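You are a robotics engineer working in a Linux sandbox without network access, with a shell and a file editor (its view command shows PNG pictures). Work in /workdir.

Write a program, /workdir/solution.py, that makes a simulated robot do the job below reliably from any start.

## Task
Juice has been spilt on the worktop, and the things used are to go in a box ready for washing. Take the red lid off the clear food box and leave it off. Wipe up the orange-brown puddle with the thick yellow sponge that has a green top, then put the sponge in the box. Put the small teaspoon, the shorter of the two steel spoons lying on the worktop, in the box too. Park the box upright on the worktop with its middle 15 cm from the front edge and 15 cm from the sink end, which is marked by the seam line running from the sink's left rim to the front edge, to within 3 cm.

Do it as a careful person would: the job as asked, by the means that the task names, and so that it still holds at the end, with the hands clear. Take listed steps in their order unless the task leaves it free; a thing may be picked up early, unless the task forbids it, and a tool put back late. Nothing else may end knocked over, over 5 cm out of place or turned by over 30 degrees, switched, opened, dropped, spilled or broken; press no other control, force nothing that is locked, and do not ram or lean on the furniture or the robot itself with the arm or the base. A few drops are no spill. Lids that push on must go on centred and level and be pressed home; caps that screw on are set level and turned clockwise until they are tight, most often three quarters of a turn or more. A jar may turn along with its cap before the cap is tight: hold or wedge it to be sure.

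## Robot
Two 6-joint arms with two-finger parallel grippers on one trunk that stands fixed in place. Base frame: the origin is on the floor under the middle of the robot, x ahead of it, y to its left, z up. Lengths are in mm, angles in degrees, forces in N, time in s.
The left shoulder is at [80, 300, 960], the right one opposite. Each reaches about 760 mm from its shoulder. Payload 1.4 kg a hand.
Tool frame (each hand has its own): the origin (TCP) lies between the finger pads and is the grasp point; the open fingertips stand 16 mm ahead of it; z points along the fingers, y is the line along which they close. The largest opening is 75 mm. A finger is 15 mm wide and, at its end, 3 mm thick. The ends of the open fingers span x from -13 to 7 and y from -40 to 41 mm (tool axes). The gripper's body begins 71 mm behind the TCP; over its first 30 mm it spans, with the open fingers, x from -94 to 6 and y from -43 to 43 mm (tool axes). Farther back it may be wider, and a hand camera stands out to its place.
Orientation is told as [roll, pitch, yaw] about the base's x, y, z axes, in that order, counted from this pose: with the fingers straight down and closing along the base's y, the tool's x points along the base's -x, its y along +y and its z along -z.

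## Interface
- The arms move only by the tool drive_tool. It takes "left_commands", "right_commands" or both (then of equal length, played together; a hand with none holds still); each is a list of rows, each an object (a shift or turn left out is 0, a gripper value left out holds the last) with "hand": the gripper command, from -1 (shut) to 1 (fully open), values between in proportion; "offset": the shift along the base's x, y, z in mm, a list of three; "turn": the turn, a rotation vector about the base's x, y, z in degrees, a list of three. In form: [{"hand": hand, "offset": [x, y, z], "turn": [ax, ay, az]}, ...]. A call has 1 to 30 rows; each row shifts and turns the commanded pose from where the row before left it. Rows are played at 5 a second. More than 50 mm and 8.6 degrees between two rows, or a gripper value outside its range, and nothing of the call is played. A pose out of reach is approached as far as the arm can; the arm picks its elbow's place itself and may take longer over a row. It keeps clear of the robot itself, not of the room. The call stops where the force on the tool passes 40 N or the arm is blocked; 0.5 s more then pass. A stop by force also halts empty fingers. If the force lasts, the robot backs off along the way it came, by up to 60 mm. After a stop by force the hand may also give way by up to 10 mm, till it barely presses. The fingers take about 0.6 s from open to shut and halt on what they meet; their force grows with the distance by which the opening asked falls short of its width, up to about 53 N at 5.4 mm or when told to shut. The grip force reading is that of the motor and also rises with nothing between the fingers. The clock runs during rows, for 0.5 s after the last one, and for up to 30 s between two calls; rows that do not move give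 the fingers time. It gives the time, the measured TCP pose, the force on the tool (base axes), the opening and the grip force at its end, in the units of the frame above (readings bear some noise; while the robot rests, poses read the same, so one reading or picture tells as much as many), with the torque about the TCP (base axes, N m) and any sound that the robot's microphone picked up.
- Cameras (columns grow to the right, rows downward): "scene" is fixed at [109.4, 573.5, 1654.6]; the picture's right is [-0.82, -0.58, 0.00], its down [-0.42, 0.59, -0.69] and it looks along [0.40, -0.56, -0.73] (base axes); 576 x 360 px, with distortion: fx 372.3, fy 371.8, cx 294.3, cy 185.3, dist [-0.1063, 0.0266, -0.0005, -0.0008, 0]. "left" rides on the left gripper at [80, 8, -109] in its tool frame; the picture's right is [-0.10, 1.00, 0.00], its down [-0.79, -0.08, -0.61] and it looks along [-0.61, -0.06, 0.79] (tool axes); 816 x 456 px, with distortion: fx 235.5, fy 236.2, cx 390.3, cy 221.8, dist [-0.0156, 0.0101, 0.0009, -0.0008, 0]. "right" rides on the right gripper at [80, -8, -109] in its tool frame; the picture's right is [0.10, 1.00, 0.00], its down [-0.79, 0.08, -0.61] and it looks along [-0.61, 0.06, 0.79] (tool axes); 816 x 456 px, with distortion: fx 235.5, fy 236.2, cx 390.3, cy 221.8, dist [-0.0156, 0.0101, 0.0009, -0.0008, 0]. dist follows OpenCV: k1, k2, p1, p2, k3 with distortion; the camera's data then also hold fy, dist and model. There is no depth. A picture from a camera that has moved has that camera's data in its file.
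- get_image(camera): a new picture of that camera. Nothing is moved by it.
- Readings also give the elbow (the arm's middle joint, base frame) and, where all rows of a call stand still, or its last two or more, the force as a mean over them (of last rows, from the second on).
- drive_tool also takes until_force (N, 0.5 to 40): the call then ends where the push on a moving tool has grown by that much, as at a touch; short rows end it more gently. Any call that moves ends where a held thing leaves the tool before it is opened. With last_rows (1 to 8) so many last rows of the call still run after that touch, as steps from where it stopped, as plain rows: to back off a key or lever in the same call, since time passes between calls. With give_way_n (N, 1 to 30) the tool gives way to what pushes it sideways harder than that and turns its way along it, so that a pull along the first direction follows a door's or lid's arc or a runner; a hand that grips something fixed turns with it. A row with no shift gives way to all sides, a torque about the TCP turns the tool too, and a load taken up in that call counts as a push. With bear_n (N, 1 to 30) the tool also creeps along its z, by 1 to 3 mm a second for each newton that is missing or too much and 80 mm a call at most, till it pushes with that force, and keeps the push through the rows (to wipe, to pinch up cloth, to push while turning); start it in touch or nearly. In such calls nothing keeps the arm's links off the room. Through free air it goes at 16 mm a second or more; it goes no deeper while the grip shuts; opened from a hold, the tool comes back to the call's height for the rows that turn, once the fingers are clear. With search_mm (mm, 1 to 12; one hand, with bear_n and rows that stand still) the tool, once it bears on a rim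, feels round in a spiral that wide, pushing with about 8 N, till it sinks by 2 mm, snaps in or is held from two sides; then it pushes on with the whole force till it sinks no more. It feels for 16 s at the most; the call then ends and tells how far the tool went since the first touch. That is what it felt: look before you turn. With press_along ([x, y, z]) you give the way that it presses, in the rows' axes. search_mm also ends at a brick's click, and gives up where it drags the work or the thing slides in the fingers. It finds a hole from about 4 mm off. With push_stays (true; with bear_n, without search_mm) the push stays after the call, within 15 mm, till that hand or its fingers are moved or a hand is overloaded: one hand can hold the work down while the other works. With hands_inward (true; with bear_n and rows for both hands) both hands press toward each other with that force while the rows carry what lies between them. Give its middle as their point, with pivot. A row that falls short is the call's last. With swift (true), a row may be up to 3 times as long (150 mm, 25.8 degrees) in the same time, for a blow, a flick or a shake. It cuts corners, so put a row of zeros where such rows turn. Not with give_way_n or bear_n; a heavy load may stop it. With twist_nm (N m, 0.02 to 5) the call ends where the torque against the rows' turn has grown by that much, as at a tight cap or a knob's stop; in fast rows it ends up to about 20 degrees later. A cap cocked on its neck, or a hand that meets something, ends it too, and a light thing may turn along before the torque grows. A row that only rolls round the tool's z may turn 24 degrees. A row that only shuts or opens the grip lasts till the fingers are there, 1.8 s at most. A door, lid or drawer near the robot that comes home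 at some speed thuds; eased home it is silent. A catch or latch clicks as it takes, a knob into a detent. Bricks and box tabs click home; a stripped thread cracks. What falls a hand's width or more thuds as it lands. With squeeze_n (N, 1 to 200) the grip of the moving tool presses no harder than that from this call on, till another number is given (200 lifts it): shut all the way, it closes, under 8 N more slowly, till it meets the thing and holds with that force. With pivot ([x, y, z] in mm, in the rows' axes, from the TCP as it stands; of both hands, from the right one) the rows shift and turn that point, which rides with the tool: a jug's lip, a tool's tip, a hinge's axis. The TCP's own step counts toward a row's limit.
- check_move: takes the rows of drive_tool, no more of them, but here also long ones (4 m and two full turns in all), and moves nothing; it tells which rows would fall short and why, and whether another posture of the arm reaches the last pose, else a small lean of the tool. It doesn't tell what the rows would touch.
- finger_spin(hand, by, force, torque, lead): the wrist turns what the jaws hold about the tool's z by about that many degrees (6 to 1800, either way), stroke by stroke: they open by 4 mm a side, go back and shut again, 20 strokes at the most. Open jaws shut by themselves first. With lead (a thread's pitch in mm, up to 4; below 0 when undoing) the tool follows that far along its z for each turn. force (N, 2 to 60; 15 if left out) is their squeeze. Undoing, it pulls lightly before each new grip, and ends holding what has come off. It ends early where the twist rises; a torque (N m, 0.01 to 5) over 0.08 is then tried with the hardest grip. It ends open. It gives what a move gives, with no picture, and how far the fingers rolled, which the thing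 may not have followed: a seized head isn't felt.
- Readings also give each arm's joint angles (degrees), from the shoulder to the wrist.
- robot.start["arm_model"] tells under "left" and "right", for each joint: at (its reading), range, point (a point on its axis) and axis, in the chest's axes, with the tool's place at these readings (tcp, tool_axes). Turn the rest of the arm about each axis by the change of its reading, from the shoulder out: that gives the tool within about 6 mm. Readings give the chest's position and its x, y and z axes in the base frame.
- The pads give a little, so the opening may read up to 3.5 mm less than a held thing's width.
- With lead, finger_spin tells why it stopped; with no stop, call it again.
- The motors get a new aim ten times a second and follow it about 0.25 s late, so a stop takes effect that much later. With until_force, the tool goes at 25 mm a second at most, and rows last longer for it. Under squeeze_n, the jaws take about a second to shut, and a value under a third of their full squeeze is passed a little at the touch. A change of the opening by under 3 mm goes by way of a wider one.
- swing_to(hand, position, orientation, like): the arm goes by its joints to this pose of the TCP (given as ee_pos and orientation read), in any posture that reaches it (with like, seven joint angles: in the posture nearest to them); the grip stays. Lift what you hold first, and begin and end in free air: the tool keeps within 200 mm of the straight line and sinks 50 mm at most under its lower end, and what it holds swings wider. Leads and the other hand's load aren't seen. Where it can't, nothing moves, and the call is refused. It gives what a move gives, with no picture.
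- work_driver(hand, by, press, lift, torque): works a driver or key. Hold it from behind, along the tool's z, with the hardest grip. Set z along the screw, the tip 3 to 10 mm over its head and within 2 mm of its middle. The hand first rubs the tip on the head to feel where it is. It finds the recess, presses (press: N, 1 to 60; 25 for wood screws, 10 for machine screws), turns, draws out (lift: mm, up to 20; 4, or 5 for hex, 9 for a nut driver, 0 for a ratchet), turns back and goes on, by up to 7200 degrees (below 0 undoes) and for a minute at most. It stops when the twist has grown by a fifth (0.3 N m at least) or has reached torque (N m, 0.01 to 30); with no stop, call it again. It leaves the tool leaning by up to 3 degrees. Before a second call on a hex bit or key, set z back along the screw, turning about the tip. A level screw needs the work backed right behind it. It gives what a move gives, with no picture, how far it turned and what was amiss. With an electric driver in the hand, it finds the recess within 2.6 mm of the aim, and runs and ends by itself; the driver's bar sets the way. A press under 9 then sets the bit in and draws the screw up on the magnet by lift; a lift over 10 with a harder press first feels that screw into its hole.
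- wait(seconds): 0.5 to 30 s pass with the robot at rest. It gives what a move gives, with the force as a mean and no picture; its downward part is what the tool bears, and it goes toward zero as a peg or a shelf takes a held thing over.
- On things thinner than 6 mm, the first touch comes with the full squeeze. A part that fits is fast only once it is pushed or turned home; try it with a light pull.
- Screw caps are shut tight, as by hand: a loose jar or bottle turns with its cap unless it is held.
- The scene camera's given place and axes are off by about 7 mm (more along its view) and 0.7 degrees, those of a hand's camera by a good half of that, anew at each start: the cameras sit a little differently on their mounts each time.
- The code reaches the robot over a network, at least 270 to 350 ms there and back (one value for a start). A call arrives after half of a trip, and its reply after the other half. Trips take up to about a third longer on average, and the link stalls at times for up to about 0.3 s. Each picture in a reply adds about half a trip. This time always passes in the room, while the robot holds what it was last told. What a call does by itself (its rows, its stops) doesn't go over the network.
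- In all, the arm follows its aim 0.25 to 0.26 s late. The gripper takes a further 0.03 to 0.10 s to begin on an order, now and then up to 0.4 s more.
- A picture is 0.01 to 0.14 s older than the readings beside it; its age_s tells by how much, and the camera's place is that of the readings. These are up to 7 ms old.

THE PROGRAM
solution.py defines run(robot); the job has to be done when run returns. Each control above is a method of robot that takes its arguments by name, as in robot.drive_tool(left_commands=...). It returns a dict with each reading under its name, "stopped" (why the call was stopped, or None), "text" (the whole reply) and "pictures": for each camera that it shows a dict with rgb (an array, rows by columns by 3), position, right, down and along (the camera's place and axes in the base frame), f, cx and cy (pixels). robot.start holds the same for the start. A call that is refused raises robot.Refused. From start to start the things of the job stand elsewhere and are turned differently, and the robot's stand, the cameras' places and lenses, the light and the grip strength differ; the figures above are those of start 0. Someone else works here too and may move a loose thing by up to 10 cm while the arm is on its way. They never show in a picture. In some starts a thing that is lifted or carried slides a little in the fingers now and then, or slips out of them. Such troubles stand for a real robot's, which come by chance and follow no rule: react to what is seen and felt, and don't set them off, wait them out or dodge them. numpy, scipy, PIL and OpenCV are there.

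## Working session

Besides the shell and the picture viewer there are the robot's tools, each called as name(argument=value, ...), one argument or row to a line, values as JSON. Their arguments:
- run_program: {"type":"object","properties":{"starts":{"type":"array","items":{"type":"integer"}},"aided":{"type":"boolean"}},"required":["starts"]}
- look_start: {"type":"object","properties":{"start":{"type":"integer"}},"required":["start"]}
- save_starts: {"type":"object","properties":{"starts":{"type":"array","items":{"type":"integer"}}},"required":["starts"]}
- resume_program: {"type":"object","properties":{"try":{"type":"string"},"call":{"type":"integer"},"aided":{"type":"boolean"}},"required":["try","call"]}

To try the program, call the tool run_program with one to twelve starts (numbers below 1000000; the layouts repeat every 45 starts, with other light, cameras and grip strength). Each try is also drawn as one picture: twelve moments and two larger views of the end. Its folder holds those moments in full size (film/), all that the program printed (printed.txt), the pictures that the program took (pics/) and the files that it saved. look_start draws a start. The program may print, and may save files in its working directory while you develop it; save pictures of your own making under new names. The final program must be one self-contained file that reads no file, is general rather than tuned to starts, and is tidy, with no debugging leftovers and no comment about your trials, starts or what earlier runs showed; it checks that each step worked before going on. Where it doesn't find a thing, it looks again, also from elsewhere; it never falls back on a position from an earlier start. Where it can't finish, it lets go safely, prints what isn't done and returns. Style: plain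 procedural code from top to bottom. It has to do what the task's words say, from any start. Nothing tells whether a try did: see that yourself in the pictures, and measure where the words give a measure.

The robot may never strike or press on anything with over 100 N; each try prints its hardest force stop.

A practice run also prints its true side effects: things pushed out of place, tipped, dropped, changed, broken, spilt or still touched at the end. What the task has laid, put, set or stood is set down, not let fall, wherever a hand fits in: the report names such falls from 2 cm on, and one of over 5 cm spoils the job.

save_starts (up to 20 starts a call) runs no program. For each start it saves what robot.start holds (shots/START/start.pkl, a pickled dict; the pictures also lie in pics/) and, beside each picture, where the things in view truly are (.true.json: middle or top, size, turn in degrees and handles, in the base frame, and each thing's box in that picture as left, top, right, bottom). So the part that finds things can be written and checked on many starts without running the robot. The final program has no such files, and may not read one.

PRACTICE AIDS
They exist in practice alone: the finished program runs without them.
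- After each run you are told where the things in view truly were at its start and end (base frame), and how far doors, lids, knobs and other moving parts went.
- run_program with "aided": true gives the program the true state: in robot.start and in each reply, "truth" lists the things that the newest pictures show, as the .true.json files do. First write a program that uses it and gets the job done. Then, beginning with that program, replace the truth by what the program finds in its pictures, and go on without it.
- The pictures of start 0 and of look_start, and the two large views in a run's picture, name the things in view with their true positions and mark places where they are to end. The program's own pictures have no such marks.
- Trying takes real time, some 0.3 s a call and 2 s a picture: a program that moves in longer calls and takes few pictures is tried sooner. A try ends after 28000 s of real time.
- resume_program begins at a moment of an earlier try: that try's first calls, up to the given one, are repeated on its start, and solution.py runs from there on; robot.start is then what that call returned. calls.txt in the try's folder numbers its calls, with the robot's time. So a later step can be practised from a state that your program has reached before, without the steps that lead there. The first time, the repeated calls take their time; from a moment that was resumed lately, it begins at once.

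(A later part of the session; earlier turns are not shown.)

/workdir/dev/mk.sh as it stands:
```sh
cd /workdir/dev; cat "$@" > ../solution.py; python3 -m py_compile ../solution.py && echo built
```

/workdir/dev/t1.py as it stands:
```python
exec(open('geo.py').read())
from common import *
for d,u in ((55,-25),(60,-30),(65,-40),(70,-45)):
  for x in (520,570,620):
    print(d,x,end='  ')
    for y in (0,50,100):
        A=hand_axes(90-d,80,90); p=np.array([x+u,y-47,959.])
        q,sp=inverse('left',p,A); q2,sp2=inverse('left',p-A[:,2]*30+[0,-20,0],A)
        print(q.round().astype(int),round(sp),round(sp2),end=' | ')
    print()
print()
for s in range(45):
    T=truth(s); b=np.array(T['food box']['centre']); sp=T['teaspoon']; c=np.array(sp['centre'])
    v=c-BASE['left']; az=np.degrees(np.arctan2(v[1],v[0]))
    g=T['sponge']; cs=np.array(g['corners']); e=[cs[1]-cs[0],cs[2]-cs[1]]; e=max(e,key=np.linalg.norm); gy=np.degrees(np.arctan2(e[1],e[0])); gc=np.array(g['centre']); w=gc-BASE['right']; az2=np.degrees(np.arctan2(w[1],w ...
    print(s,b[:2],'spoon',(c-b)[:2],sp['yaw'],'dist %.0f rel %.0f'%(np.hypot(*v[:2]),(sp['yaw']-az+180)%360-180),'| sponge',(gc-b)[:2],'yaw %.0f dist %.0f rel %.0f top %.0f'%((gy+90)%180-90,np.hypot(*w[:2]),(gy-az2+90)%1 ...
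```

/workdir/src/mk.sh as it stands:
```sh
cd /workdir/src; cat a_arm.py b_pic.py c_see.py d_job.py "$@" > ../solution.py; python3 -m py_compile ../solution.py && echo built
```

```bash
cd /workdir/src; cat c_see.py
```

```text
# ---------------------------------------------------------------- finding things

LID = np.vstack([ring(171, 98, 30, -9.5), ring(171, 98, 30, 4), ring(166, 93, 27, 8.5), ring(172, 44, 1, -18), ring(172, 44, 1, 3)])
SPONGE = np.vstack([ring(90, 60, 6, -15.5), ring(90, 60, 6, 15.5)])
BOX = np.vstack([ring(162, 90, 30, 30), ring(138, 70, 18, -30)])
SPOON_ARCH = ([-70, -55, -30, 0, 15, 25, 45, 70], [2, 2, 5, 11, 12, 11, 9, 9])


def within_reach(p):
    return min(apart(p, BASE[side]) for side in BASE) < 850


def see_marks(cam):
    """Where the seam by the sink meets the worktop's front edge."""
    xs, ys = np.arange(200.0, 600), np.arange(-560.0, 260)
    grey = np.ma.masked_invalid(sample(cam, np.log(cam["grey"] + 10), overhead(xs, ys)))
    rise = (grey[4:] - grey[:-4])[:, ys > -250]
    steps = np.ma.median(rise, axis=1).filled(0) * (rise.count(1) > 200)
    first = steps.argmax()
    if steps[first] < 0.12:
        return None
    edge = first + 2 + max(i for i in range(25) if steps[first + i:][:1].sum() >= 0.3 * steps[first] and steps[first + i] == steps[first + i:][:3].max())
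    strip = grey[edge + 8:edge + 85]
    dip = np.ma.minimum(strip[:, :-8], strip[:, 8:]) - strip[:, 4:-4]
    depth = np.ma.median(dip, axis=0).filled(0) * (dip.count(0) > 35)
    seam = depth.argmax() + 4
    sink = sample(cam, glitter(cam), overhead(xs[edge] + np.arange(90.0, 135), ys[seam] + np.arange(-70.0, 0)))
    if depth.max() < 0.015 or np.nan_to_num(sink).max(0).mean() < 0.6:
        return None
    return np.array([xs[edge], ys[seam], TOP])


def see_juice(cam, centre, reach, least):
    """The points of each patch of juice round a place, largest first."""
    grid = around(centre, reach, 1.5)
    red, yellow, bright = (sample(cam, cam[name], grid) for name in ("red", "yellow", "bright"))
    juice = (yellow > 0.19) & (red > 0.4 * yellow) & (red < 1.1 * yellow) & (bright > 135) & (grid[..., 0] > STATE["corner"][0] + 10)
    return [grid[patch] for patch in patches(juice, least / 2.25)]


def see_puddle(cam):
    """The middle of the puddle and its points, if it lies wholly in view."""
    for points in see_juice(cam, STATE["corner"] + [200, 300, 0], 290, 1500)[:1]:
        grid = around(points.mean(0), 0.55 * np.ptp(points, axis=0).max(), 3)
        if np.isnan(sample(cam, cam["grey"], grid)).mean() < 0.03:
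            return points.mean(0), points
    return None


def lid_patches(cam):
    return patches((cam["red"] > 0.22) & (cam["yellow"] < 0.42 * cam["red"]) & (cam["bright"] > 60) & ~cam["hidden"], 50)


def track_lid(cam, place, give=(60, 60, 20, 0.7, 0.7, 30)):
    return best_of([fit_shape(cam, lid_patches(cam), LID, place, give)], 0.6)


def see_lid(cam):
    """The red lid: on the box, on the worktop, or on edge where the box lies on its side."""
    parts, fits = lid_patches(cam), []
    for patch in parts[:2]:
        for z, lean, count in ((59, 0, 4), (13, 0, 4), (50, 78, 8)):
            seed = on_plane(cam, middle_pixel(patch), TOP + z)
            if within_reach(seed) and not best_of(fits, 0.9):
                fits += [fit_shape(cam, parts, LID, (seed, turn(UP, 45 * k) @ turn([1, 0, 0], -lean)), (60, 60, 8, 2, 2, 30)) for k in range(count)]
    place = best_of(fits, 0.7)
    if place and slant(place[1]) < 45:
        return place[0], turn(UP, half_turn(yaw_of(place[1])) - yaw_of(place[1])) @ place[1]
    return place


def sponge_colours(cam):
    green = (cam["red"] < -0.13) & (cam["yellow"] > -0.13) & ~cam["hidden"]
    return green, (cam["yellow"] > 0.36) & (cam["red"] < 0.36 * cam["yellow"]) & ~green & ~cam["hidden"]


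def fit_sponge(cam, parts, place, give):
    """Fit the sponge's outline, and score how well its green and yellow layers match; z points to the green one."""
    score, (centre, axes) = fit_shape(cam, parts, SPONGE, place, give)
    green, yellow = sponge_colours(cam)
    fits = []
    for axes in (axes, axes * [1, -1, -1]):
        top, foam = (silhouette(cam, np.clip(SPONGE, [-45, -30, low], [45, 30, high]) @ axes.T + centre) & ~cam["hidden"]
                     for low, high in ((7, 16), (-16, 7)))
        top, foam = (top, foam & ~top) if (cam["t"] - centre) @ axes[:, 2] > 7 else (top & ~foam, foam)
        match = min((top & green).sum() / (top.sum() + 1), (foam & yellow).sum() / (foam.sum() + 1))
        fits.append((score * match ** 0.5, (centre, axes)))
    return max(fits, key=lambda fit: fit[0])


def sponge_patches(cam):
    green, yellow = sponge_colours(cam)
    return patches(morph(green | yellow, cv2.MORPH_CLOSE, 3), 40)


def track_sponge(cam, place):
    return best_of([fit_sponge(cam, sponge_patches(cam), place, (40, 40, 10, 0.7, 0.7, 30))], 0.55)


def see_sponge(cam):
    """The yellow and green sponge: lying flat, or else on a side, on an end or leaning."""
    (green, yellow), parts, fits = sponge_colours(cam), sponge_patches(cam), []
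    for patch in [patch for patch in parts if min(green[patch].mean(), yellow[patch].mean()) > 0.04][:3]:
        for z, lie, lean in ((16, np.eye(3), 0.7), (30, turn([1, 0, 0], 90), 0.7), (45, turn([0, 1, 0], 90), 0.7), (40, turn([0, 1, 0], 60), 30)):
            seed = on_plane(cam, middle_pixel(patch), TOP + z)
            if within_reach(seed) and not best_of(fits, 0.85):
                fits += [fit_sponge(cam, parts, (seed, turn(UP, yaw) @ lie), (40, 40, 8, lean, lean, 30)) for yaw in range(0, 180 if lean < 1 else 360, 45)]
    return best_of(fits, 0.6)


def fit_box(cam, place, reach, swing):
    """The clear box shows as an outline inside which the worktop looks less yellow."""
    points, normals = (np.vstack(parts) for parts in zip(rim(162, 90, 30, 27), rim(138, 70, 18, -28)))
    field = np.where(coloured(cam), np.nan, cam["yellow"])

    def score(poses, slack):
        outside, inside = (sample(cam, field, placed(points + way * slack * normals, poses)) for way in (2.2, -2.2))
        return np.nan_to_num(np.tanh((outside - inside) / 0.04)).mean(1) - ((poses[:, 2] - place[0][2]) / 70) ** 2

    return sweep(score, place, (reach, reach, 8, swing), (8, 8, 8, 6))


def track_box(cam, place):
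    return best_of([fit_box(cam, place, 24, 12)], 0.16)


def see_box(cam):
    centre, axes = STATE["box"]
    return best_of([fit_box(cam, (np.r_[centre[:2], TOP + 33], axes), 120, 48)], 0.2)


def fit_spoon(cam, place, reach, swing):
    """The teaspoon's x axis points to its bowl, and its middle is told on the surface that it lies on."""
    x, angle = np.arange(-67, 22, 4.0), np.radians(np.arange(0, 360, 24))
    handle = np.c_[x, 0 * x, np.interp(x, *SPOON_ARCH)]
    oval = np.c_[20 * np.cos(angle), 11 * np.sin(angle), 0 * angle]
    beyond = np.array([[x, y, z] for x, z in ((-76, 2), (-81, 2), (76, 9), (81, 9)) for y in (-3, 0, 3)])
    detail, scale = glitter(cam), cam["K"][0, 0] / np.linalg.norm(cam["t"] - place[0])

    def score(poses, slack):
        side = np.array([0, 7 + 2 * slack, 0])
        beside = np.vstack([handle[:-1:2] + side, handle[:-1:2] - side, oval * [1.5, 2.1, 0] + [47, 0, 4]])
        field = cv2.GaussianBlur(detail, (0, 0), slack * scale)
        parts = ((0.6, handle), (0.4, oval + [47, 0, 8]), (-0.8, beside), (-0.3, beyond))
        return (sum(weight * np.nan_to_num(sample(cam, field, placed(points, poses)), nan=0.3).mean(1) for weight, points in parts)
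                - ((poses[:, 2] - place[0][2]) / 40) ** 2)

    return sweep(score, place, (reach, reach, 5, swing), (5, 5, 5, 5))


def track_spoon(cam, place):
    return best_of([fit_spoon(cam, place, 15, 15)], 0.25)


def see_spoon(cam):
    """A slim glittering thing with one thick end, wholly in view and of the teaspoon's length."""
    grid = overhead(STATE["corner"][0] + np.arange(10, 540, 1.5), STATE["corner"][1] + np.arange(15, 850, 1.5), TOP + 6)
    field = sample(cam, glitter(cam), grid)
    unseen = morph(np.isnan(field), cv2.MORPH_DILATE, 5)
    fits = []
    for limit in (0.45, 0.7):
        for patch in patches(morph(field > limit, cv2.MORPH_CLOSE, 5), 350):
            points = grid[patch]
            along, across = np.linalg.svd(points - points.mean(0), full_matrices=False)[2][:2] @ (points - points.mean(0)).T
            along *= np.sign(-along.max() - along.min())
            tip, tail, share = points[along.argmax()], points[along.argmin()], (along - along.min()) / np.ptp(along)
            length = np.ptp(along) * (1 - 6 / max(np.linalg.norm(np.subtract(*project(cam, [tip, tail]))), 7))
            thick, thin = (np.sum(np.abs(share - part) < 0.1) * 2.25 / (0.2 * np.ptp(along)) for part in (0.83, 0.17))
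            if 115 < length < 162 and np.ptp(across) < 70 and 22 < thick < 60 and thin < 0.72 * thick and not (patch & unseen).any():
                fits.append(fit_spoon(cam, ((tip + tail) / 2 - 6 * UP, turn(UP, np.degrees(np.arctan2(*(tip - tail)[1::-1])))), 15, 15))
    return best_of(fits, 0.3)


def see_room_for_lid(cam):
    """The clearest place for the lid and the hand that lays it, well to the left of the work."""
    corner, step = STATE["corner"], 5.0
    grid = overhead(corner[0] + np.arange(-100, 400, step), corner[1] + np.arange(400, 1150, step))
    taken = ~(sample(cam, np.maximum(glitter(cam), coloured(cam)), grid) < 0.6) & (grid[..., 0] > corner[0] + 12)
    room = step * cv2.distanceTransform((~morph(taken, cv2.MORPH_OPEN, 2)).astype(np.uint8), cv2.DIST_L2, 3)
    needed = np.vstack([rim(171, 98, 30, 0)[0], rim(110, 40, 10, 0)[0], [[-55, 80, 0], [-60, 120, 0], [-95, 70, 0]]])
    poses = np.array([[corner[0] + x, corner[1] + y, TOP + 13, 15] for x in range(105, 220, 10) for y in range(560, 1000, 10)])
    cells = ((placed(needed, poses) - grid[0, 0])[..., :2] / step).T
    scores = np.minimum(map_coordinates(room, cells, order=1).min(0), 30) + 0.06 * (poses[:, 1] - corner[1] - 560)
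    places = [(p[:3], turn(UP, p[3])) for p in poses]
    return best_of([fit for fit in zip(scores, places) if reachable("left", *holding(fit[1], LID_LAY))], 20)


def find(name, side, see, spot, width=75):
    """Look for a thing at a spot, then from elsewhere and all round it, also by the other cameras."""
    views = [((0, 0), 210, 0), ((0, 0), 260, -25), ((0, 0), 260, 25), ((-110, 0), 210, 0), ((90, 0), 210, 0),
             ((0, 120), 210, 0), ((0, -120), 210, 0), ((-100, 120), 240, 0), ((-100, -120), 240, 0)]
    for number, (shift, height, swing) in enumerate(views):
        found = see(peer(side, spot[:2] + shift, height, swing, width))
        if found is not None:
            return found
        if number == 1 and name in ("lid", "sponge", "teaspoon"):
            hints = [see(look(other)) for other in ("scene", *BASE) if other != side]
            spot = next((hint[0] for hint in hints if hint), spot)
    raise RuntimeError("the " + name + " was not found")
```

```bash
cd /workdir/src; cat d_job.py
```

```text
# ---------------------------------------------------------------- handling things

def close_in(side, place, track, hold, offsets, width):
    """Bring the open hand to a hold by stages, looking at each; gives the thing's place, or None if it has gone."""
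    for number, offset in enumerate(offsets):
        p, axes = holding(place, hold, offset)
        if not (move(side, p, axes, 20, 2, width) if number else travel(side, p, axes, width)):
            return None
        seen = track(look(side), place)
        if seen is None or apart(seen[0], place[0]) > (18 if number else 45):
            return None
        place = seen
    return place


def take_hold(side, place, hold, squeeze=200, width=0):
    if move(side, *holding(place, hold), 10, 2):
        STATE["held"][side] = pose(side)[0][2]
        grip(side, width, squeeze)
    return side in STATE["held"]


def release(side, width):
    grip(side, width)
    STATE["held"].pop(side, None)


def back_off(side, shift):
    p, axes = pose(side)
    move(side, p + shift, axes, 18)


def fingertip(side, p, most):
    """The hold that sets the shut fingers' tip on a point, from a hand tilted as little as the reach allows."""
    for tilt in range(45, most + 1, 5):
        axes = hand_axes(bearing(side, p), tilt, 90 if side == "right" else -90)
        if reachable(side, p - 15 * axes[:, 2], axes):
            break
    return p - 15 * axes[:, 2], axes


def drag(side, place, track, spot, most, shift, swing):
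    """Press a fingertip lightly on a spot of a thing, and shift and turn the thing with it."""
    p, axes = fingertip(side, place[0] + place[1] @ spot, most)
    hold = place[1].T @ (p - place[0]), place[1].T @ axes
    out = place[1].T @ heading(bearing(side, p))
    place = close_in(side, place, track, hold, (place[1].T @ UP * 70 - 40 * out, place[1].T @ UP * 22), 0)
    if place:
        tip, axes = place[0] + place[1] @ spot, holding(place, hold)[1]
        stroke = [(tip + shift * s, turn(UP, swing * s) @ axes) for s in np.linspace(0, 1, 5)]
        stroke = [(p - 15 * axes[:, 2], axes) for p, axes in stroke]
        if trace(side, stroke[:1], 10, -2 * UP):
            trace(side, stroke[1:], 10, -2 * UP)
        trace(side, [(pose(side)[0] + 30 * UP, pose(side)[1])])


# ---------------------------------------------------------------- the lid

LID_PINCH = {edge: (np.array([-28.0, edge * 51, 0]), hand_axes(-edge * 37, 84, -90 * edge)) for edge in (1, -1)}
LID_SQUEEZE = {"left": (np.array([0, 63, 0.0]), hand_axes(-40, 75, -90)), "right": (np.array([0, -62, 6.0]), hand_axes(90, 50))}
LID_CARRY = (np.array([-40, 49, 4.0]), hand_axes(-37, 80, -90))
LID_LAY = (np.array([-40, 49, 18.0]), hand_axes(-37, 70, -90))
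ROLL = 76


def upright(place):
    return place[0], turn(UP, yaw_of(place[1]))


def pinch_lid(lid, edge):
    """Pinch a long edge of the shut box's lid with the left hand: edge 1 is the left one, -1 the right one."""
    p, axes = holding(lid, LID_PINCH[edge], (-35, edge * 70, 60))
    if edge < 0 and pose("left")[1][2, 0] > -0.5:
        travel("left", lid[0] + lid[1] @ [-63, -20, 125], hand_axes(yaw_of(lid[1]) + 30, 55))
    if not travel("left", p, turn(np.cross(UP, axes[:, 2]), 19) @ axes, 50):
        return None
    lid = track_lid(look("left"), lid)
    for away, rise in ((40, 8), (22, 0)):
        if lid is None or not move("left", *holding(upright(lid), LID_PINCH[edge], (-away / 2, edge * away, rise)), 30, 2):
            return None
        seen = track_lid(look("left"), upright(lid))
        lid = seen if seen and apart(seen[0], lid[0]) < 22 else None
    if lid and take_hold("left", upright(lid), LID_PINCH[edge]) and 12 < opening("left") < 21:
        return upright(lid)
    return None


def leave_lid(lid, edge):
    release("left", 50)
    back_off("left", lid[1] @ [-18, edge * 32, 4])


def rolled(lid, angle):
    """The lid's place when the box is tipped to its left over its bottom edge, which slides back half the way."""
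    axes = lid[1] @ turn([1, 0, 0], -angle)
    return lid[0] + (lid[1] - axes) @ [0, 36, -59] * [0.5, 0.5, 1], axes


def peel_lid(lid):
    """With the box tipped over, hold it down with the right hand while the left one pulls the lid's upper edge off."""
    tipped, yaw = rolled(lid, ROLL), yaw_of(lid[1])
    away, axes = heading(yaw + 90), hand_axes(yaw + 95, 48, 90)
    hold = np.array([0, -40, -38]) - 15 * tipped[1].T @ axes[:, 2], tipped[1].T @ axes
    offsets = [tipped[1].T @ (rise * UP - back * away) for back, rise in ((50, 70), (5, 35), (0, 14))]
    tipped = close_in("right", tipped, lambda cam, place: track_lid(cam, place, (30, 30, 20, 4, 4, 6)), hold, offsets, 0)
    STATE["sounds"].clear()
    if tipped:
        pressing, (p, hand) = solve("right", holding(tipped, hold)[0], axes), pose("left")
        sag = np.linalg.norm(forward("right", loaded("right", pressing, -16 * UP))[0] - forward("right", pressing)[0])
        start, pulling = joints("left"), solve("left", p, turn(heading(yaw), -8) @ hand)
        if push("right", pressing, -16 * min(1.0, 113 / sag) * UP):
            for force in (4, 7, 9, 11, 13, 15):
                if not push("left", pulling, force * away) or "pop" in STATE["sounds"]:
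                    break
        push("left", start, 0 * UP)
        push("right", pressing, 3 * UP)
    back_off("right", 60 * UP - 60 * away)
    rest("right")


def pop_lid(lid):
    """Snap the lid loose and leave it lying on the upright box; gives its place if that worked."""
    lid = pinch_lid(lid, -1)
    if lid is None:
        return None
    STATE["sounds"].clear()
    if trace("left", [holding(rolled(lid, angle), LID_PINCH[-1]) for angle in (10, 20, 30, 40, 50, 60, 68, ROLL)]):
        peel_lid(lid)
    trace("left", [holding(rolled(lid, angle), LID_PINCH[-1]) for angle in (68, 60, 50, 40, 30, 20, 9)], 12)
    leave_lid(lid, -1)
    return lid if "pop" in STATE["sounds"] and "snap" not in STATE["sounds"] else None


def shift_lid(lid):
    """A pinch would catch the box's lip, so lift the loose lid between both hands and lay it askew on the rim."""
    travel("left", lid[0] + lid[1] @ [-63, -20, 125], hand_axes(yaw_of(lid[1]) + 30, 55))
    poses = {}
    for side, sign, width in (("left", 1, 0), ("right", -1, 36)):
        lid = close_in(side, upright(lid), track_lid, LID_SQUEEZE[side], ((0, sign * 50, 50), (0, sign * 25, 5)), width)
        if lid is None:
            return None
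        move(side, *holding(upright(lid), LID_SQUEEZE[side], (0, sign * 6, 0)), 15, 2)
        poses[side] = holding(upright(lid), LID_SQUEEZE[side])
    along, across = upright(lid)[1].T[:2]
    inward = {"left": -across, "right": across}
    for force, shifts in ((5, [2 * UP]), (5, [15 * UP, 32 * UP, 32 * UP - 55 * along, 10 * UP - 55 * along]), (0, [10 * UP - 55 * along])):
        steer({side: aims(side, [(p + shift, axes) for shift in shifts], force * inward[side]) for side, (p, axes) in poses.items()}, 8)
    for side in BASE:
        back_off(side, 5 * UP - 30 * inward[side])
    back_off("right", 50 * UP - 40 * across)
    return lid[0] - 55 * along + 3 * UP, upright(lid)[1]


def lay_lid_aside(lid, room):
    """Carry the lid that lies askew to the free place, if the box stays behind."""
    peer("right", STATE["box"][0], 250)
    offsets = ((-18, 35, 0), (-9, 18, 0))
    for offset in offsets:
        move("left", *holding(upright(lid), LID_CARRY, offset), 20, 2, 56)
        lid = track_lid(look("left"), upright(lid), (20, 20, 10, 6, 6, 10))
        if lid is None:
            return
    if not take_hold("left", upright(lid), LID_CARRY, 8) or opening("left") < 8:
        return
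    p, axes = pose("left")
    move("left", p + 45 * UP, axes, 10)
    grip("left", 0)
    if track_box(look("right"), STATE["box"]) is None:
        trace("left", [(p, axes)], 10)
        leave_lid(upright(lid), 1)
        return
    end, hand = holding(room, LID_LAY)
    if not move("left", np.r_[end[:2], TOP + 125], turn(np.cross(UP, hand[:, 2]), -8) @ hand, 30) or opening("left") < 8:
        return
    for z in (TOP + 85, TOP + 60):
        move("left", np.r_[end[:2], z], hand, 12)
    grip("left", 0, 3)
    release("left", 26)
    trace("left", [(end, hand), (end + room[1] @ [-20, 25, 0], hand)], 8)


def take_lid_off(puddle):
    corner = STATE["corner"]
    room = find("room for the lid", "left", see_room_for_lid, corner + [150, 750, 0])
    bench = np.array([max(492, corner[0] + 107), puddle[1][:, 1].max() + 102, TOP + 59]), turn(UP, -32)
    spot = bench[0] + [60, 0, 0]
    for attempt in range(8):
        if "left" in STATE["held"]:
            release("left", 50)
        rest("right")
        lid = find("lid", "left", see_lid, spot)
        if lid[0][2] < TOP + 36 and slant(lid[1]) < 30:
            return
        spot = lid[0]
        if apart(lid[0], bench[0]) > 30 or abs(yaw_of(lid[1]) + 30) > 9:
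            lid = pinch_lid(upright(lid), 1)
            if lid is None:
                continue
            way = [(lid[0] + s * (bench[0] - lid[0]) * [1, 1, 0], turn(UP, (1 - s) * yaw_of(lid[1]) + s * yaw_of(bench[1]))) for s in (0.25, 0.5, 0.75, 1)]
            trace("left", [holding(place, LID_PINCH[1]) for place in way])
            lid = way[-1]
            leave_lid(lid, 1)
        spot = lid[0]
        lid = pop_lid(upright(lid))
        if lid:
            STATE["box"] = lid[0] - 29 * UP, lid[1]
            lid = shift_lid(lid)
        if lid:
            lay_lid_aside(lid, room)
            spot = pose("left")[0] + [50, -40, 0]
    raise RuntimeError("the lid did not come off")


# ---------------------------------------------------------------- the box

def find_box(side, width=75):
    centre, axes = find("box", side, see_box, STATE["box"][0], width)
    STATE["box"] = centre, turn(UP, half_turn(yaw_of(axes)))
    return STATE["box"]


def slide_box(side, box, goal):
    """Pinch the middle of a long wall and slide the box, barely lifted, to a new place."""
    for tilt in (28, 33, 38, 43):
        hold = np.array([0, 41 if side == "left" else -41, 28.0]), hand_axes(0, tilt)
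        if all(reachable(side, *holding(place, hold, (0, 0, 30))) for place in (box, goal)):
            break
    box = close_in(side, box, track_box, hold, ((-35, 0, 80), (-8, 0, 38)), 40)
    if box and take_hold(side, box, hold, 15) and opening(side) > 2.5:
        shift, swing = (goal[0] - box[0]) * [1, 1, 0], yaw_of(goal[1]) - yaw_of(box[1])
        way = [(box[0] + s * shift, turn(UP, s * swing) @ box[1]) for s in (0.25, 0.5, 0.75, 1)]
        if trace(side, [holding(place, hold, (0, 0, 2)) for place in way]):
            trace(side, [holding(way[-1], hold, (0, 0, -1))], 8)
        STATE["box"] = pose(side)[0] - pose(side)[1] @ hold[1].T @ hold[0], way[-1][1]
    release(side, 30)
    back_off(side, 45 * UP)


def put_box(side, goal, within):
    for attempt in range(5):
        box = find_box(side)
        if apart(box[0], goal[0]) < within and abs(yaw_of(box[1]) - yaw_of(goal[1])) < 12:
            return box
        slide_box(side, box, goal)
    raise RuntimeError("the box could not be moved")


def loading_place(y):
    """A place for the box by the front edge, turned so that both hands can reach along it."""
    centre = np.array([max(STATE["corner"][0] + 115, 440), y, TOP + 30])
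    return centre, turn(UP, 0.7 * bearing("right", centre) + 0.3 * bearing("left", centre))


def park_box():
    rest("left")
    for attempt in range(5):
        box = find_box("right")
        goal = STATE["corner"] + [150, 150, 30]
        if apart(box[0], goal) < 40:
            cam = peer("right", goal - [30, 70, 0], 280)
            corner, seen = see_marks(cam), track_box(cam, box)
            if corner is not None and seen:
                goal = box[0] + corner + [150, 150, 0] - seen[0]
            if apart(box[0], goal) < (10 if attempt < 3 else 20):
                return
        slide_box("right", box, (goal, turn(UP, 10)))
    raise RuntimeError("the box did not come to its place")


# ---------------------------------------------------------------- the sponge

SPONGE_TILT = 42


def aligned(side, place):
    """The same place with its x axis pointing away from the arm."""
    azimuth = bearing(side, place[0])
    return place[0], turn(UP, azimuth + half_turn(yaw_of(place[1]) - azimuth))


def has_sponge():
    return "right" in STATE["held"] and STATE["reply"]["right_gripper_force"] > 2


def topple_sponge(sponge):
    """Push a standing sponge over onto its yellow side."""
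    way = -sponge[1][:, 2] * [1, 1, 0] / np.hypot(*sponge[1][:2, 2])
    height = np.max(SPONGE @ sponge[1][2]) * UP * 0.55
    stroke = [fingertip("right", sponge[0] + height + way * d, 70) for d in (-50, 30)]
    if travel("right", *stroke[0], 0):
        trace("right", stroke[1:], 8)


def take_sponge(spot):
    for attempt in range(8):
        release("right", 75)
        sponge = find("sponge", "right", see_sponge, spot)
        spot = sponge[0]
        if slant(sponge[1]) > 25:
            topple_sponge(sponge)
            continue
        centre, axes = aligned("right", sponge)
        off = yaw_of(axes) - bearing("right", centre)
        holds = [(np.array([back, 0, 10.0]), hand_axes(-np.sign(off) * skew, SPONGE_TILT)) for back, skew in ((0, 0), (-8, 0), (-8, 8))]
        hold = next((hold for hold in holds if reachable("right", *holding((centre, axes), hold), 20)), None)
        if hold is None or abs(off) > 55:
            out = heading(bearing("right", centre))
            shift = -out * np.clip(apart(centre, BASE["right"]) - 570, 25, 150)
            drag("right", (centre, axes), track_sponge, [0, -20 * np.sin(np.radians(off)), 13], 75, shift, -np.clip(off, -45, 45))
            spot = centre + shift
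            continue
        sponge = close_in("right", (centre, axes), lambda cam, place: track_sponge(cam, place), hold, ((-45, 0, 70), (-12, 0, 30)), 75)
        if sponge and take_hold("right", upright(sponge), hold, width=28):
            back_off("right", 50 * UP)
            if has_sponge():
                return hold
    raise RuntimeError("the sponge could not be picked up")


def wipe(points):
    """Rub the sponge over the points in overlapping strokes."""
    yaw = yaw_of(STATE["box"][1]) / 2
    local = points @ turn(UP, yaw)
    (x0, y0, _), (x1, y1, _) = local.min(0), local.max(0)
    inset = min(10, (y1 - y0) / 2)
    lanes = np.linspace(y0 + inset, y1 - inset, 1 + int(np.ceil((y1 - y0 - 2 * inset) / 28)))
    ends = [x1 + 18, x0 - 18]
    path = [turn(UP, yaw) @ [x, y, STATE["held"]["right"]] for k, y in enumerate(lanes) for x in ends[::(-1) ** k]]
    axes = hand_axes(yaw, SPONGE_TILT)
    if travel("right", path[0] + 40 * UP, axes, height=TOP + 110) and trace("right", [(path[0], axes)], 12, -3 * UP):
        for a, b in zip(path, path[1:]):
            if not trace("right", [((a + b) / 2, axes), (b, axes)], 15, -3 * UP) and not has_sponge():
                break
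    trace("right", [(pose("right")[0] + 35 * UP, axes)])


def wipe_puddle(puddle):
    """Wipe until no juice is seen; gives the hold by which the sponge is still held."""
    hold, left_over = None, [puddle[1]]
    spot = puddle[0] + [160, -30, 0]
    for attempt in range(7):
        if not has_sponge():
            hold = take_sponge(spot)
        if attempt == 0:
            left_over = see_juice(peer("right", puddle[0] + [25, 0, 0], 190, width=None), puddle[0], 90, 8) or left_over
        wipe(np.vstack(left_over))
        spot = pose("right")[0]
        left_over = see_juice(peer("right", puddle[0] + [45, 0, 0], 190, width=None), puddle[0], 90, 8)
        if not left_over:
            return hold
    raise RuntimeError("some juice is left")


def sponge_in_box(cam, box):
    inside = sample(cam, sponge_colours(cam)[0], placed(overhead(np.arange(-70, 71, 4), np.arange(-34, 35, 4), 4).reshape(-1, 3), np.array([[*box[0], yaw_of(box[1])]])))
    return np.nansum(inside) * 16 > 2000


def load_sponge(hold):
    spot = pose("right")[0]
    for attempt in range(5):
        if not has_sponge():
            hold = take_sponge(spot)
        inside = np.array([hold[0][0], 0, 24.0]), hand_axes(yaw_of(-hold[1]), SPONGE_TILT - 6)
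        box = close_in("right", find_box("right", None), track_box, inside, ((-10, 0, 85), (0, 0, 45)), None)
        if box and has_sponge():
            trace("right", [holding(box, inside)], 8)
            for width in (42, 52, 60):
                trace("right", [holding(box, inside, (0, 0, 0.8 * (width - 42)))], 8, width=width)
            release("right", 64)
            back_off("right", 40 * UP)
        spot = pose("right")[0]
        if not has_sponge():
            box = find_box("right")
            if sponge_in_box(look("right"), box):
                return
    raise RuntimeError("the sponge did not go into the box")


# ---------------------------------------------------------------- the teaspoon

SPOON_TILT = 43


def has_spoon():
    return "left" in STATE["held"] and opening("left") > 0.6


def spoon_hold(spoon):
    """A hold across the handle; shutting fingers turn the spoon their way, so the hand may stand askew to it."""
    off = (yaw_of(spoon[1]) - bearing("left", spoon[0]) + 180) % 360 - 180
    for skew in (0, 15, 30, 45):
        for along in (-5, -20):
            azimuth = half_turn(off) - np.sign(half_turn(off)) * min(skew, abs(half_turn(off))) - off
            hold = np.array([along, 0, 16.0]), hand_axes(azimuth, SPOON_TILT)
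            if abs(azimuth + off) <= 60 and reachable("left", *holding(spoon, hold, (0, 0, 25)), 16):
                return hold
    return None


def take_spoon(spot):
    """Pick the teaspoon up; gives the hand's pose in the axes of the spoon, x pointing away from the hand."""
    for attempt in range(8):
        release("left", 75)
        spoon = find("teaspoon", "left", see_spoon, spot)
        spot, hold = spoon[0], spoon_hold(spoon)
        if hold is None:
            out = heading(bearing("left", spot))
            shift = -out * np.clip(apart(spot, BASE["left"]) - 560, 40, 130)
            along = -30 * (out @ spoon[1][:, 0])
            drag("left", spoon, track_spoon, spoon[1].T @ out * 6 + [along, 0, 4], 60, shift, 0)
            spot = spot + shift
            continue
        back = hold[1][:, 2] * [1, 1, 0]
        spoon = close_in("left", spoon, track_spoon, hold, (70 * UP - 50 * back, 28 * UP - 10 * back), 50)
        if spoon is None or not move("left", *holding(spoon, hold, 8 * UP), 10, 2):
            continue
        trace("left", [holding(spoon, hold)], 6, -1.5 * UP)
        STATE["held"]["left"] = pose("left")[0][2]
        grip("left", 0, 20)
        p, axes = pose("left")
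        ahead = turn(UP, yaw_of(-axes))
        bowl = np.sign(ahead[:, 0] @ spoon[1][:, 0])
        guess = np.r_[p[:2], spoon[0][2]] - ahead @ [bowl * hold[0][0], 0, 0], ahead * [bowl, bowl, 1]
        spoon = track_spoon(look("left"), guess) or guess
        trace("left", [(p + 40 * UP, axes)])
        if has_spoon():
            frame = spoon[1] * [bowl, bowl, 1]
            return frame.T @ (p - spoon[0]), frame.T @ axes
    raise RuntimeError("the teaspoon could not be picked up")


def load_spoon():
    spot = STATE["corner"] + [290, 490, 0]
    for attempt in range(4):
        offset, axes = take_spoon(spot)

        def dipped(angle, x, z):
            """The hold that has the spoon's far end at x and z in the box, and its near end raised."""
            lean = turn([0, 1, 0], angle)
            return np.array([x, 0, z]) + lean @ (offset - [70, 0, 0]), lean @ axes

        box = close_in("left", find_box("left", None), track_box, dipped(18, 60, 12), ((-5, 0, 65), (0, 0, 28)), None)
        if box and has_spoon():
            trace("left", [holding(box, dipped(*stage)) for stage in ((18, 60, 12), (18, 73, 10), (4, 72, 6))], 6)
            release("left", 16)
            back_off("left", 60 * UP)
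            return
    raise RuntimeError("the teaspoon did not go into the box")


# ---------------------------------------------------------------- the job

def wake_up(robot):
    STATE.update(robot=robot, reply=robot.start)
    STATE["twist"]["scene"] = np.eye(3)
    for side in BASE:
        STATE["twist"][side], STATE["aim"][side] = np.eye(3), joints(side)
        STATE["mount"][side] = mount_error(camera(robot.start["pictures"][side]), *read_pose(side))
    for side in BASE:
        p, axes = pose(side)
        if p[2] < CLEAR - 30:
            move(side, np.r_[p[:2], CLEAR - 10], turn(np.cross(UP, heading(joints(side)[0])), -10) @ axes)


def let_go():
    """Lower what is held to the height that it was taken from, open the fingers and lift the hands clear."""
    for side, z in list(STATE["held"].items()):
        p, axes = pose(side)
        trace(side, [(np.r_[p[:2], z], axes)], 10)
        release(side, min(75, opening(side) + 40))
    for side in BASE:
        rest(side)


def run(robot):
    to_do = ["take the lid off", "wipe up the puddle", "put the sponge in the box", "put the teaspoon in the box", "park the box"]
    try:
        wake_up(robot)
        STATE["corner"] = find("seam", "right", see_marks, np.array([400.0, -230.0]))
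        puddle = find("puddle", "right", see_puddle, STATE["corner"] + [170, 170, 0])
        take_lid_off(puddle)
        to_do.pop(0)
        put_box("left", loading_place(puddle[1][:, 1].max() + 125), 25)
        rest("left")
        hold = wipe_puddle(puddle)
        to_do.pop(0)
        load_sponge(hold)
        to_do.pop(0)
        rest("right")
        load_spoon()
        to_do.pop(0)
        park_box()
        to_do.pop(0)
    except (RuntimeError, robot.Refused) as trouble:
        print("Stopped:", trouble)
        print("Not done:", "; ".join(to_do))
    let_go()
```

```bash
cd /workdir/src; cat z_dbg.py; cat lib.py; cat t1.py; cat ../dev/common.py; cat ../dev/sheet.py
```

```text
import pickle, os, copy, time
np.set_printoptions(precision=1, suppress=True, linewidth=220)
_N = [0, 0]
def _fmt(v):
    if isinstance(v, dict): return 'cam' if 'K' in v else str(list(v))
    if callable(v): return v.__name__
    if isinstance(v, tuple) and len(v) == 2 and getattr(v[1], 'shape', 0) == (3, 3):
        return '(%s y%.0f s%.0f)' % (np.round(v[0]).astype(int).tolist(), yaw_of(v[1]), slant(v[1]))
    if isinstance(v, np.ndarray): return str(np.round(v, 0).astype(int).tolist()) if v.size <= 4 else 'arr%s' % (v.shape,)
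    if isinstance(v, (tuple, list)): return '[' + ','.join(_fmt(x) for x in v[:4]) + ']'
    if isinstance(v, float): return '%.2f' % v
    return str(v)
def _log(text):
    with open('log.txt', 'a') as f: f.write('%3d %5.0f %s%s\n' % (_N[0], STATE['reply']['time'] if 'reply' in STATE else 0, '  ' * _N[1], text))
def _wrap(name, enter):
    f = globals()[name]
    def g(*a, **k):
        if enter:
            _log('> %s(%s)' % (name, ', '.join(_fmt(x) for x in a))); _N[1] += 1
            pickle.dump(({k: v for k, v in STATE.items() if k not in ('robot', 'reply')}, [x for x in a if not callable(x)]), open('st_%03d_%s.pkl' % (_N[0], name), 'wb'))
        try: r = f(*a, **k)
        finally: _N[1] -= enter
        if not enter or r is not None: _log('%s -> %s' % (name, _fmt(r)))
        return r
    g.__name__ = name; globals()[name] = g
for _n in 'take_lid_off pinch_lid pop_lid peel_lid shift_lid lay_lid_aside put_box slide_box park_box take_sponge topple_sponge drag wipe wipe_puddle load_sponge take_spoon load_spoon let_go'.split():
    if _n in globals(): _wrap(_n, 1)
for _n in 'see_marks see_puddle see_juice see_lid track_lid see_sponge track_sponge see_box track_box see_spoon track_spoon see_room_for_lid sponge_in_box spoon_in_box spoon_hold'.split():
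    if _n in globals(): _wrap(_n, 0)
_best_of, _play, _look, _grip, _camera = best_of, play, look, grip, camera
def best_of(fits, least):
    fits = list(fits)
    if fits and least not in (0.9, 0.85): _log('      score %.2f' % max(f[0] for f in fits))
    return _best_of(fits, least)
def play(rows, **options):
    ok = _play(rows, **options)
    for l in STATE['reply']['text'].split('\n'):
        if l.startswith(('heard', 'stopped')): _log('!! %s %s' % (list(rows), l[:170]))
    return ok
def grip(side, width, squeeze=200):
    r = _grip(side, width, squeeze); _log('grip %s %s -> %.1f f%.1f at %s' % (side, width, r, STATE['reply'][side + '_gripper_force'], _fmt(pose(side)[0]))); return r
def look(name):
    cam = _look(name); T = {t['name']: t for t in _LAST[0].get('truth', [])}
    pickle.dump(dict(R=cam['R'], t=cam['t'], name=name, truth=T, corner=STATE.get('corner'), box=STATE.get('box')), open('cam_%03d.pkl' % _N[0], 'wb'))
    _log('look %s %s  %s' % (name, _fmt(pose(name)[0]) if name != 'scene' else '', ' '.join('%s%s y%s t%s' % (n[:5], [int(x) for x in T[n]['centre']], T[n].get('yaw', ''), T[n].get('tilt', '')) for n in ('lid', 'food box', 'sponge', 'teaspoon') if n in T)))
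    return cam
_LAST = [None]
class _Counted:
    def __init__(self, robot): self.r = robot; self.start = robot.start; self.Refused = robot.Refused
    def __getattr__(self, name):
        def call(**k):
            _N[0] += 1; _LAST[0] = getattr(self.r, name)(**k); return _LAST[0]
        return call
_run = run
def run(robot):
    _run(_Counted(robot))
def restore(robot, path):
    state, args = pickle.load(open(path, 'rb')); STATE.update(state); STATE.update(robot=_Counted(robot), reply=robot.start); _N[0] = int(os.path.basename(path).split('_')[1]); return args
import pickle, json, glob, sys, time
for _f in 'a_arm b_pic c_see d_job'.split(): exec(compile(open(f'/workdir/src/{_f}.py').read(), _f + '.py', 'exec'))
exec(open('/workdir/dev/common.py').read())
np.set_printoptions(precision=1, suppress=True, linewidth=200)
for _s in (*BASE, 'scene'): STATE['twist'][_s] = np.eye(3)
def rundir(run, s): return sorted(glob.glob(f'/workdir/runs/{int(run):03d}_start{s}'))[-1]
def getcam(run, s, n):
    d = rundir(run, s); m = pickle.load(open(f'{d}/cam_{n:03d}.pkl', 'rb')); pic = shot(f"{d}/pics/{n:03d}_{m['name']}.png")
    cam = camera(pic); cam.update(m); cam['rgb'] = pic['rgb']; STATE['corner'] = m['corner']; STATE['box'] = m['box']; return cam
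exec(open('lib.py').read())
f=lambda v: None if v is None else (v[0].round(),round(yaw_of(v[1])),round(slant(v[1])))
for s in (0,3,5,8,20,35):
    cams=pickle.load(open(f'/workdir/runs/044_start{s}/cams.pkl','rb'))
    T=truth(s); b=np.array(T['food box']['centre'],float); STATE['corner']=b+[-235,-315,-30]
    print(s,b,T['sponge']['centre'],T['teaspoon']['centre'],T['teaspoon']['yaw'])
    for i,c0 in enumerate(cams):
        cam=recam(c0,camera); t0=time.time()
        m=see_marks(cam); p=see_puddle(cam)
        print('  ',i,None if m is None else m-STATE['corner'],p and (p[0]-b,len(p[1])),'lid',f(see_lid(cam)),'sp',f(see_sponge(cam)),'spoon',f(see_spoon(cam)),(lambda r:r and r[0]-b)(see_room_for_lid(cam)) if i==5 else '',round(time.time()-t0,1))
import pickle, json, numpy as np, cv2
def load(s):
    d=pickle.load(open(f'/workdir/shots/{s}/start.pkl','rb'))
    return d
def truth(s):
    T={}
    for c in ('left','right','scene'):
        for t in json.load(open(f'/workdir/shots/{s}/pics/000_{c}.true.json'))['things']:
            T[t['name']]=t
    return T
def save(name,rgb): cv2.imwrite(f'/workdir/v/{name}.png',np.ascontiguousarray(rgb[...,::-1]))
def shot(path):
    d=json.load(open(path[:-4]+'.json')); d['rgb']=np.ascontiguousarray(cv2.imread(path)[...,::-1]); return d
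def recam(c0,camera):
    return camera(dict(rgb=c0['rgb'],f=c0['K'][0,0],fy=c0['K'][1,1],cx=c0['K'][0,2],cy=c0['K'][1,2],dist=c0['dist'],position=c0['t'],right=c0['R'][:,0],down=c0['R'][:,1],along=c0['R'][:,2]))
import sys,glob,cv2,numpy as np
# sheet.py run pattern cols scale [x0 y0 x1 y1]
run=sorted(glob.glob(f'/workdir/runs/{sys.argv[1]}*'))[-1]
fs=[]
for pat in sys.argv[2].split(','): fs+=sorted(glob.glob(f'{run}/pics/*{pat}*.png'))
fs=[f for f in fs if '/000_' not in f]
cols=int(sys.argv[3]); sc=float(sys.argv[4]); ims=[]
for f in fs:
    im=cv2.imread(f)
    if 'scene' not in f: im=im[::-1,::-1]
    else: im=cv2.copyMakeBorder(cv2.resize(im,(730,456)),0,0,43,43,cv2.BORDER_CONSTANT)
    if len(sys.argv)>5: x0,y0,x1,y1=map(int,sys.argv[5:9]); im=im[y0:y1,x0:x1]
    im=cv2.resize(im,None,fx=sc,fy=sc,interpolation=cv2.INTER_CUBIC if sc>1 else cv2.INTER_AREA).copy(); cv2.putText(im,f.split('/')[-1][:-4],(3,14),0,.5,(255,0,0),1); ims.append(im)
while len(ims)%cols: ims.append(ims[0]*0)
cv2.imwrite('/workdir/v/a.png',np.vstack([np.hstack(ims[i:i+cols]) for i in range(0,len(ims),cols)])); print(len(fs))
```

```bash
cd /workdir/src; sh mk.sh z_dbg.py
```

```text
built
```

run_program(
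  starts=[0],
  aided=true,
)

```text
start 0: the program ran to its end; ended at 405 s after 234 calls; force stops 0; side effects: sponge was laid on the spill, not wiped over it; picture: runs/049_start0/film.png
truly, at the start (base frame, mm): food box middle [620.0, 50.0, 930.0], turned 0.0 degrees; sponge middle [670.0, -160.0, 916.0]; teaspoon middle [616.0, 291.0, 907.0], turned 78.0 degrees; worktop top [760.0, 520.0, 900.0], turned -90.0 degrees; scouring pad middle [530.0, 400.0, 905.0]; top kitchen drawer middle [622.0, 85.0, 777.0], slid to 0.0 (shut 0.0, open 475.0); lid middle [620.0, 50.0, 959.0], turned 0.0 degrees; mug middle [510.0, 684.0, 954.0], turned -90.0 degrees
truly, at the end (base frame, mm): food box middle [505.0, 47.0, 930.0], turned -40.0 degrees; sponge middle [670.0, -160.0, 916.0]; teaspoon middle [616.0, 291.0, 907.0], turned 78.0 degrees; worktop top [760.0, 520.0, 900.0], turned -90.0 degrees; scouring pad middle [530.0, 400.0, 905.0]; lid middle [505.0, 47.0, 959.0], turned -40.0 degrees; mug middle [510.0, 684.0, 954.0], turned -90.0 degrees; plain spoon middle [756.0, 442.0, 905.0], turned -2.0 degrees
truly, parts that move: top kitchen drawer slides from 0 (shut) to 475 (open) mm: 0 at the start, 0 to 0 on the way, 0 at the end; second kitchen drawer slides from 0 (shut) to 475 (open) mm: 0 at the start, 0 to 0 on the way, 0 at the end
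Stopped: the lid did not come off
Not done: take the lid off; wipe up the puddle; put the sponge in the box; put the teaspoon in the box; park the box
```

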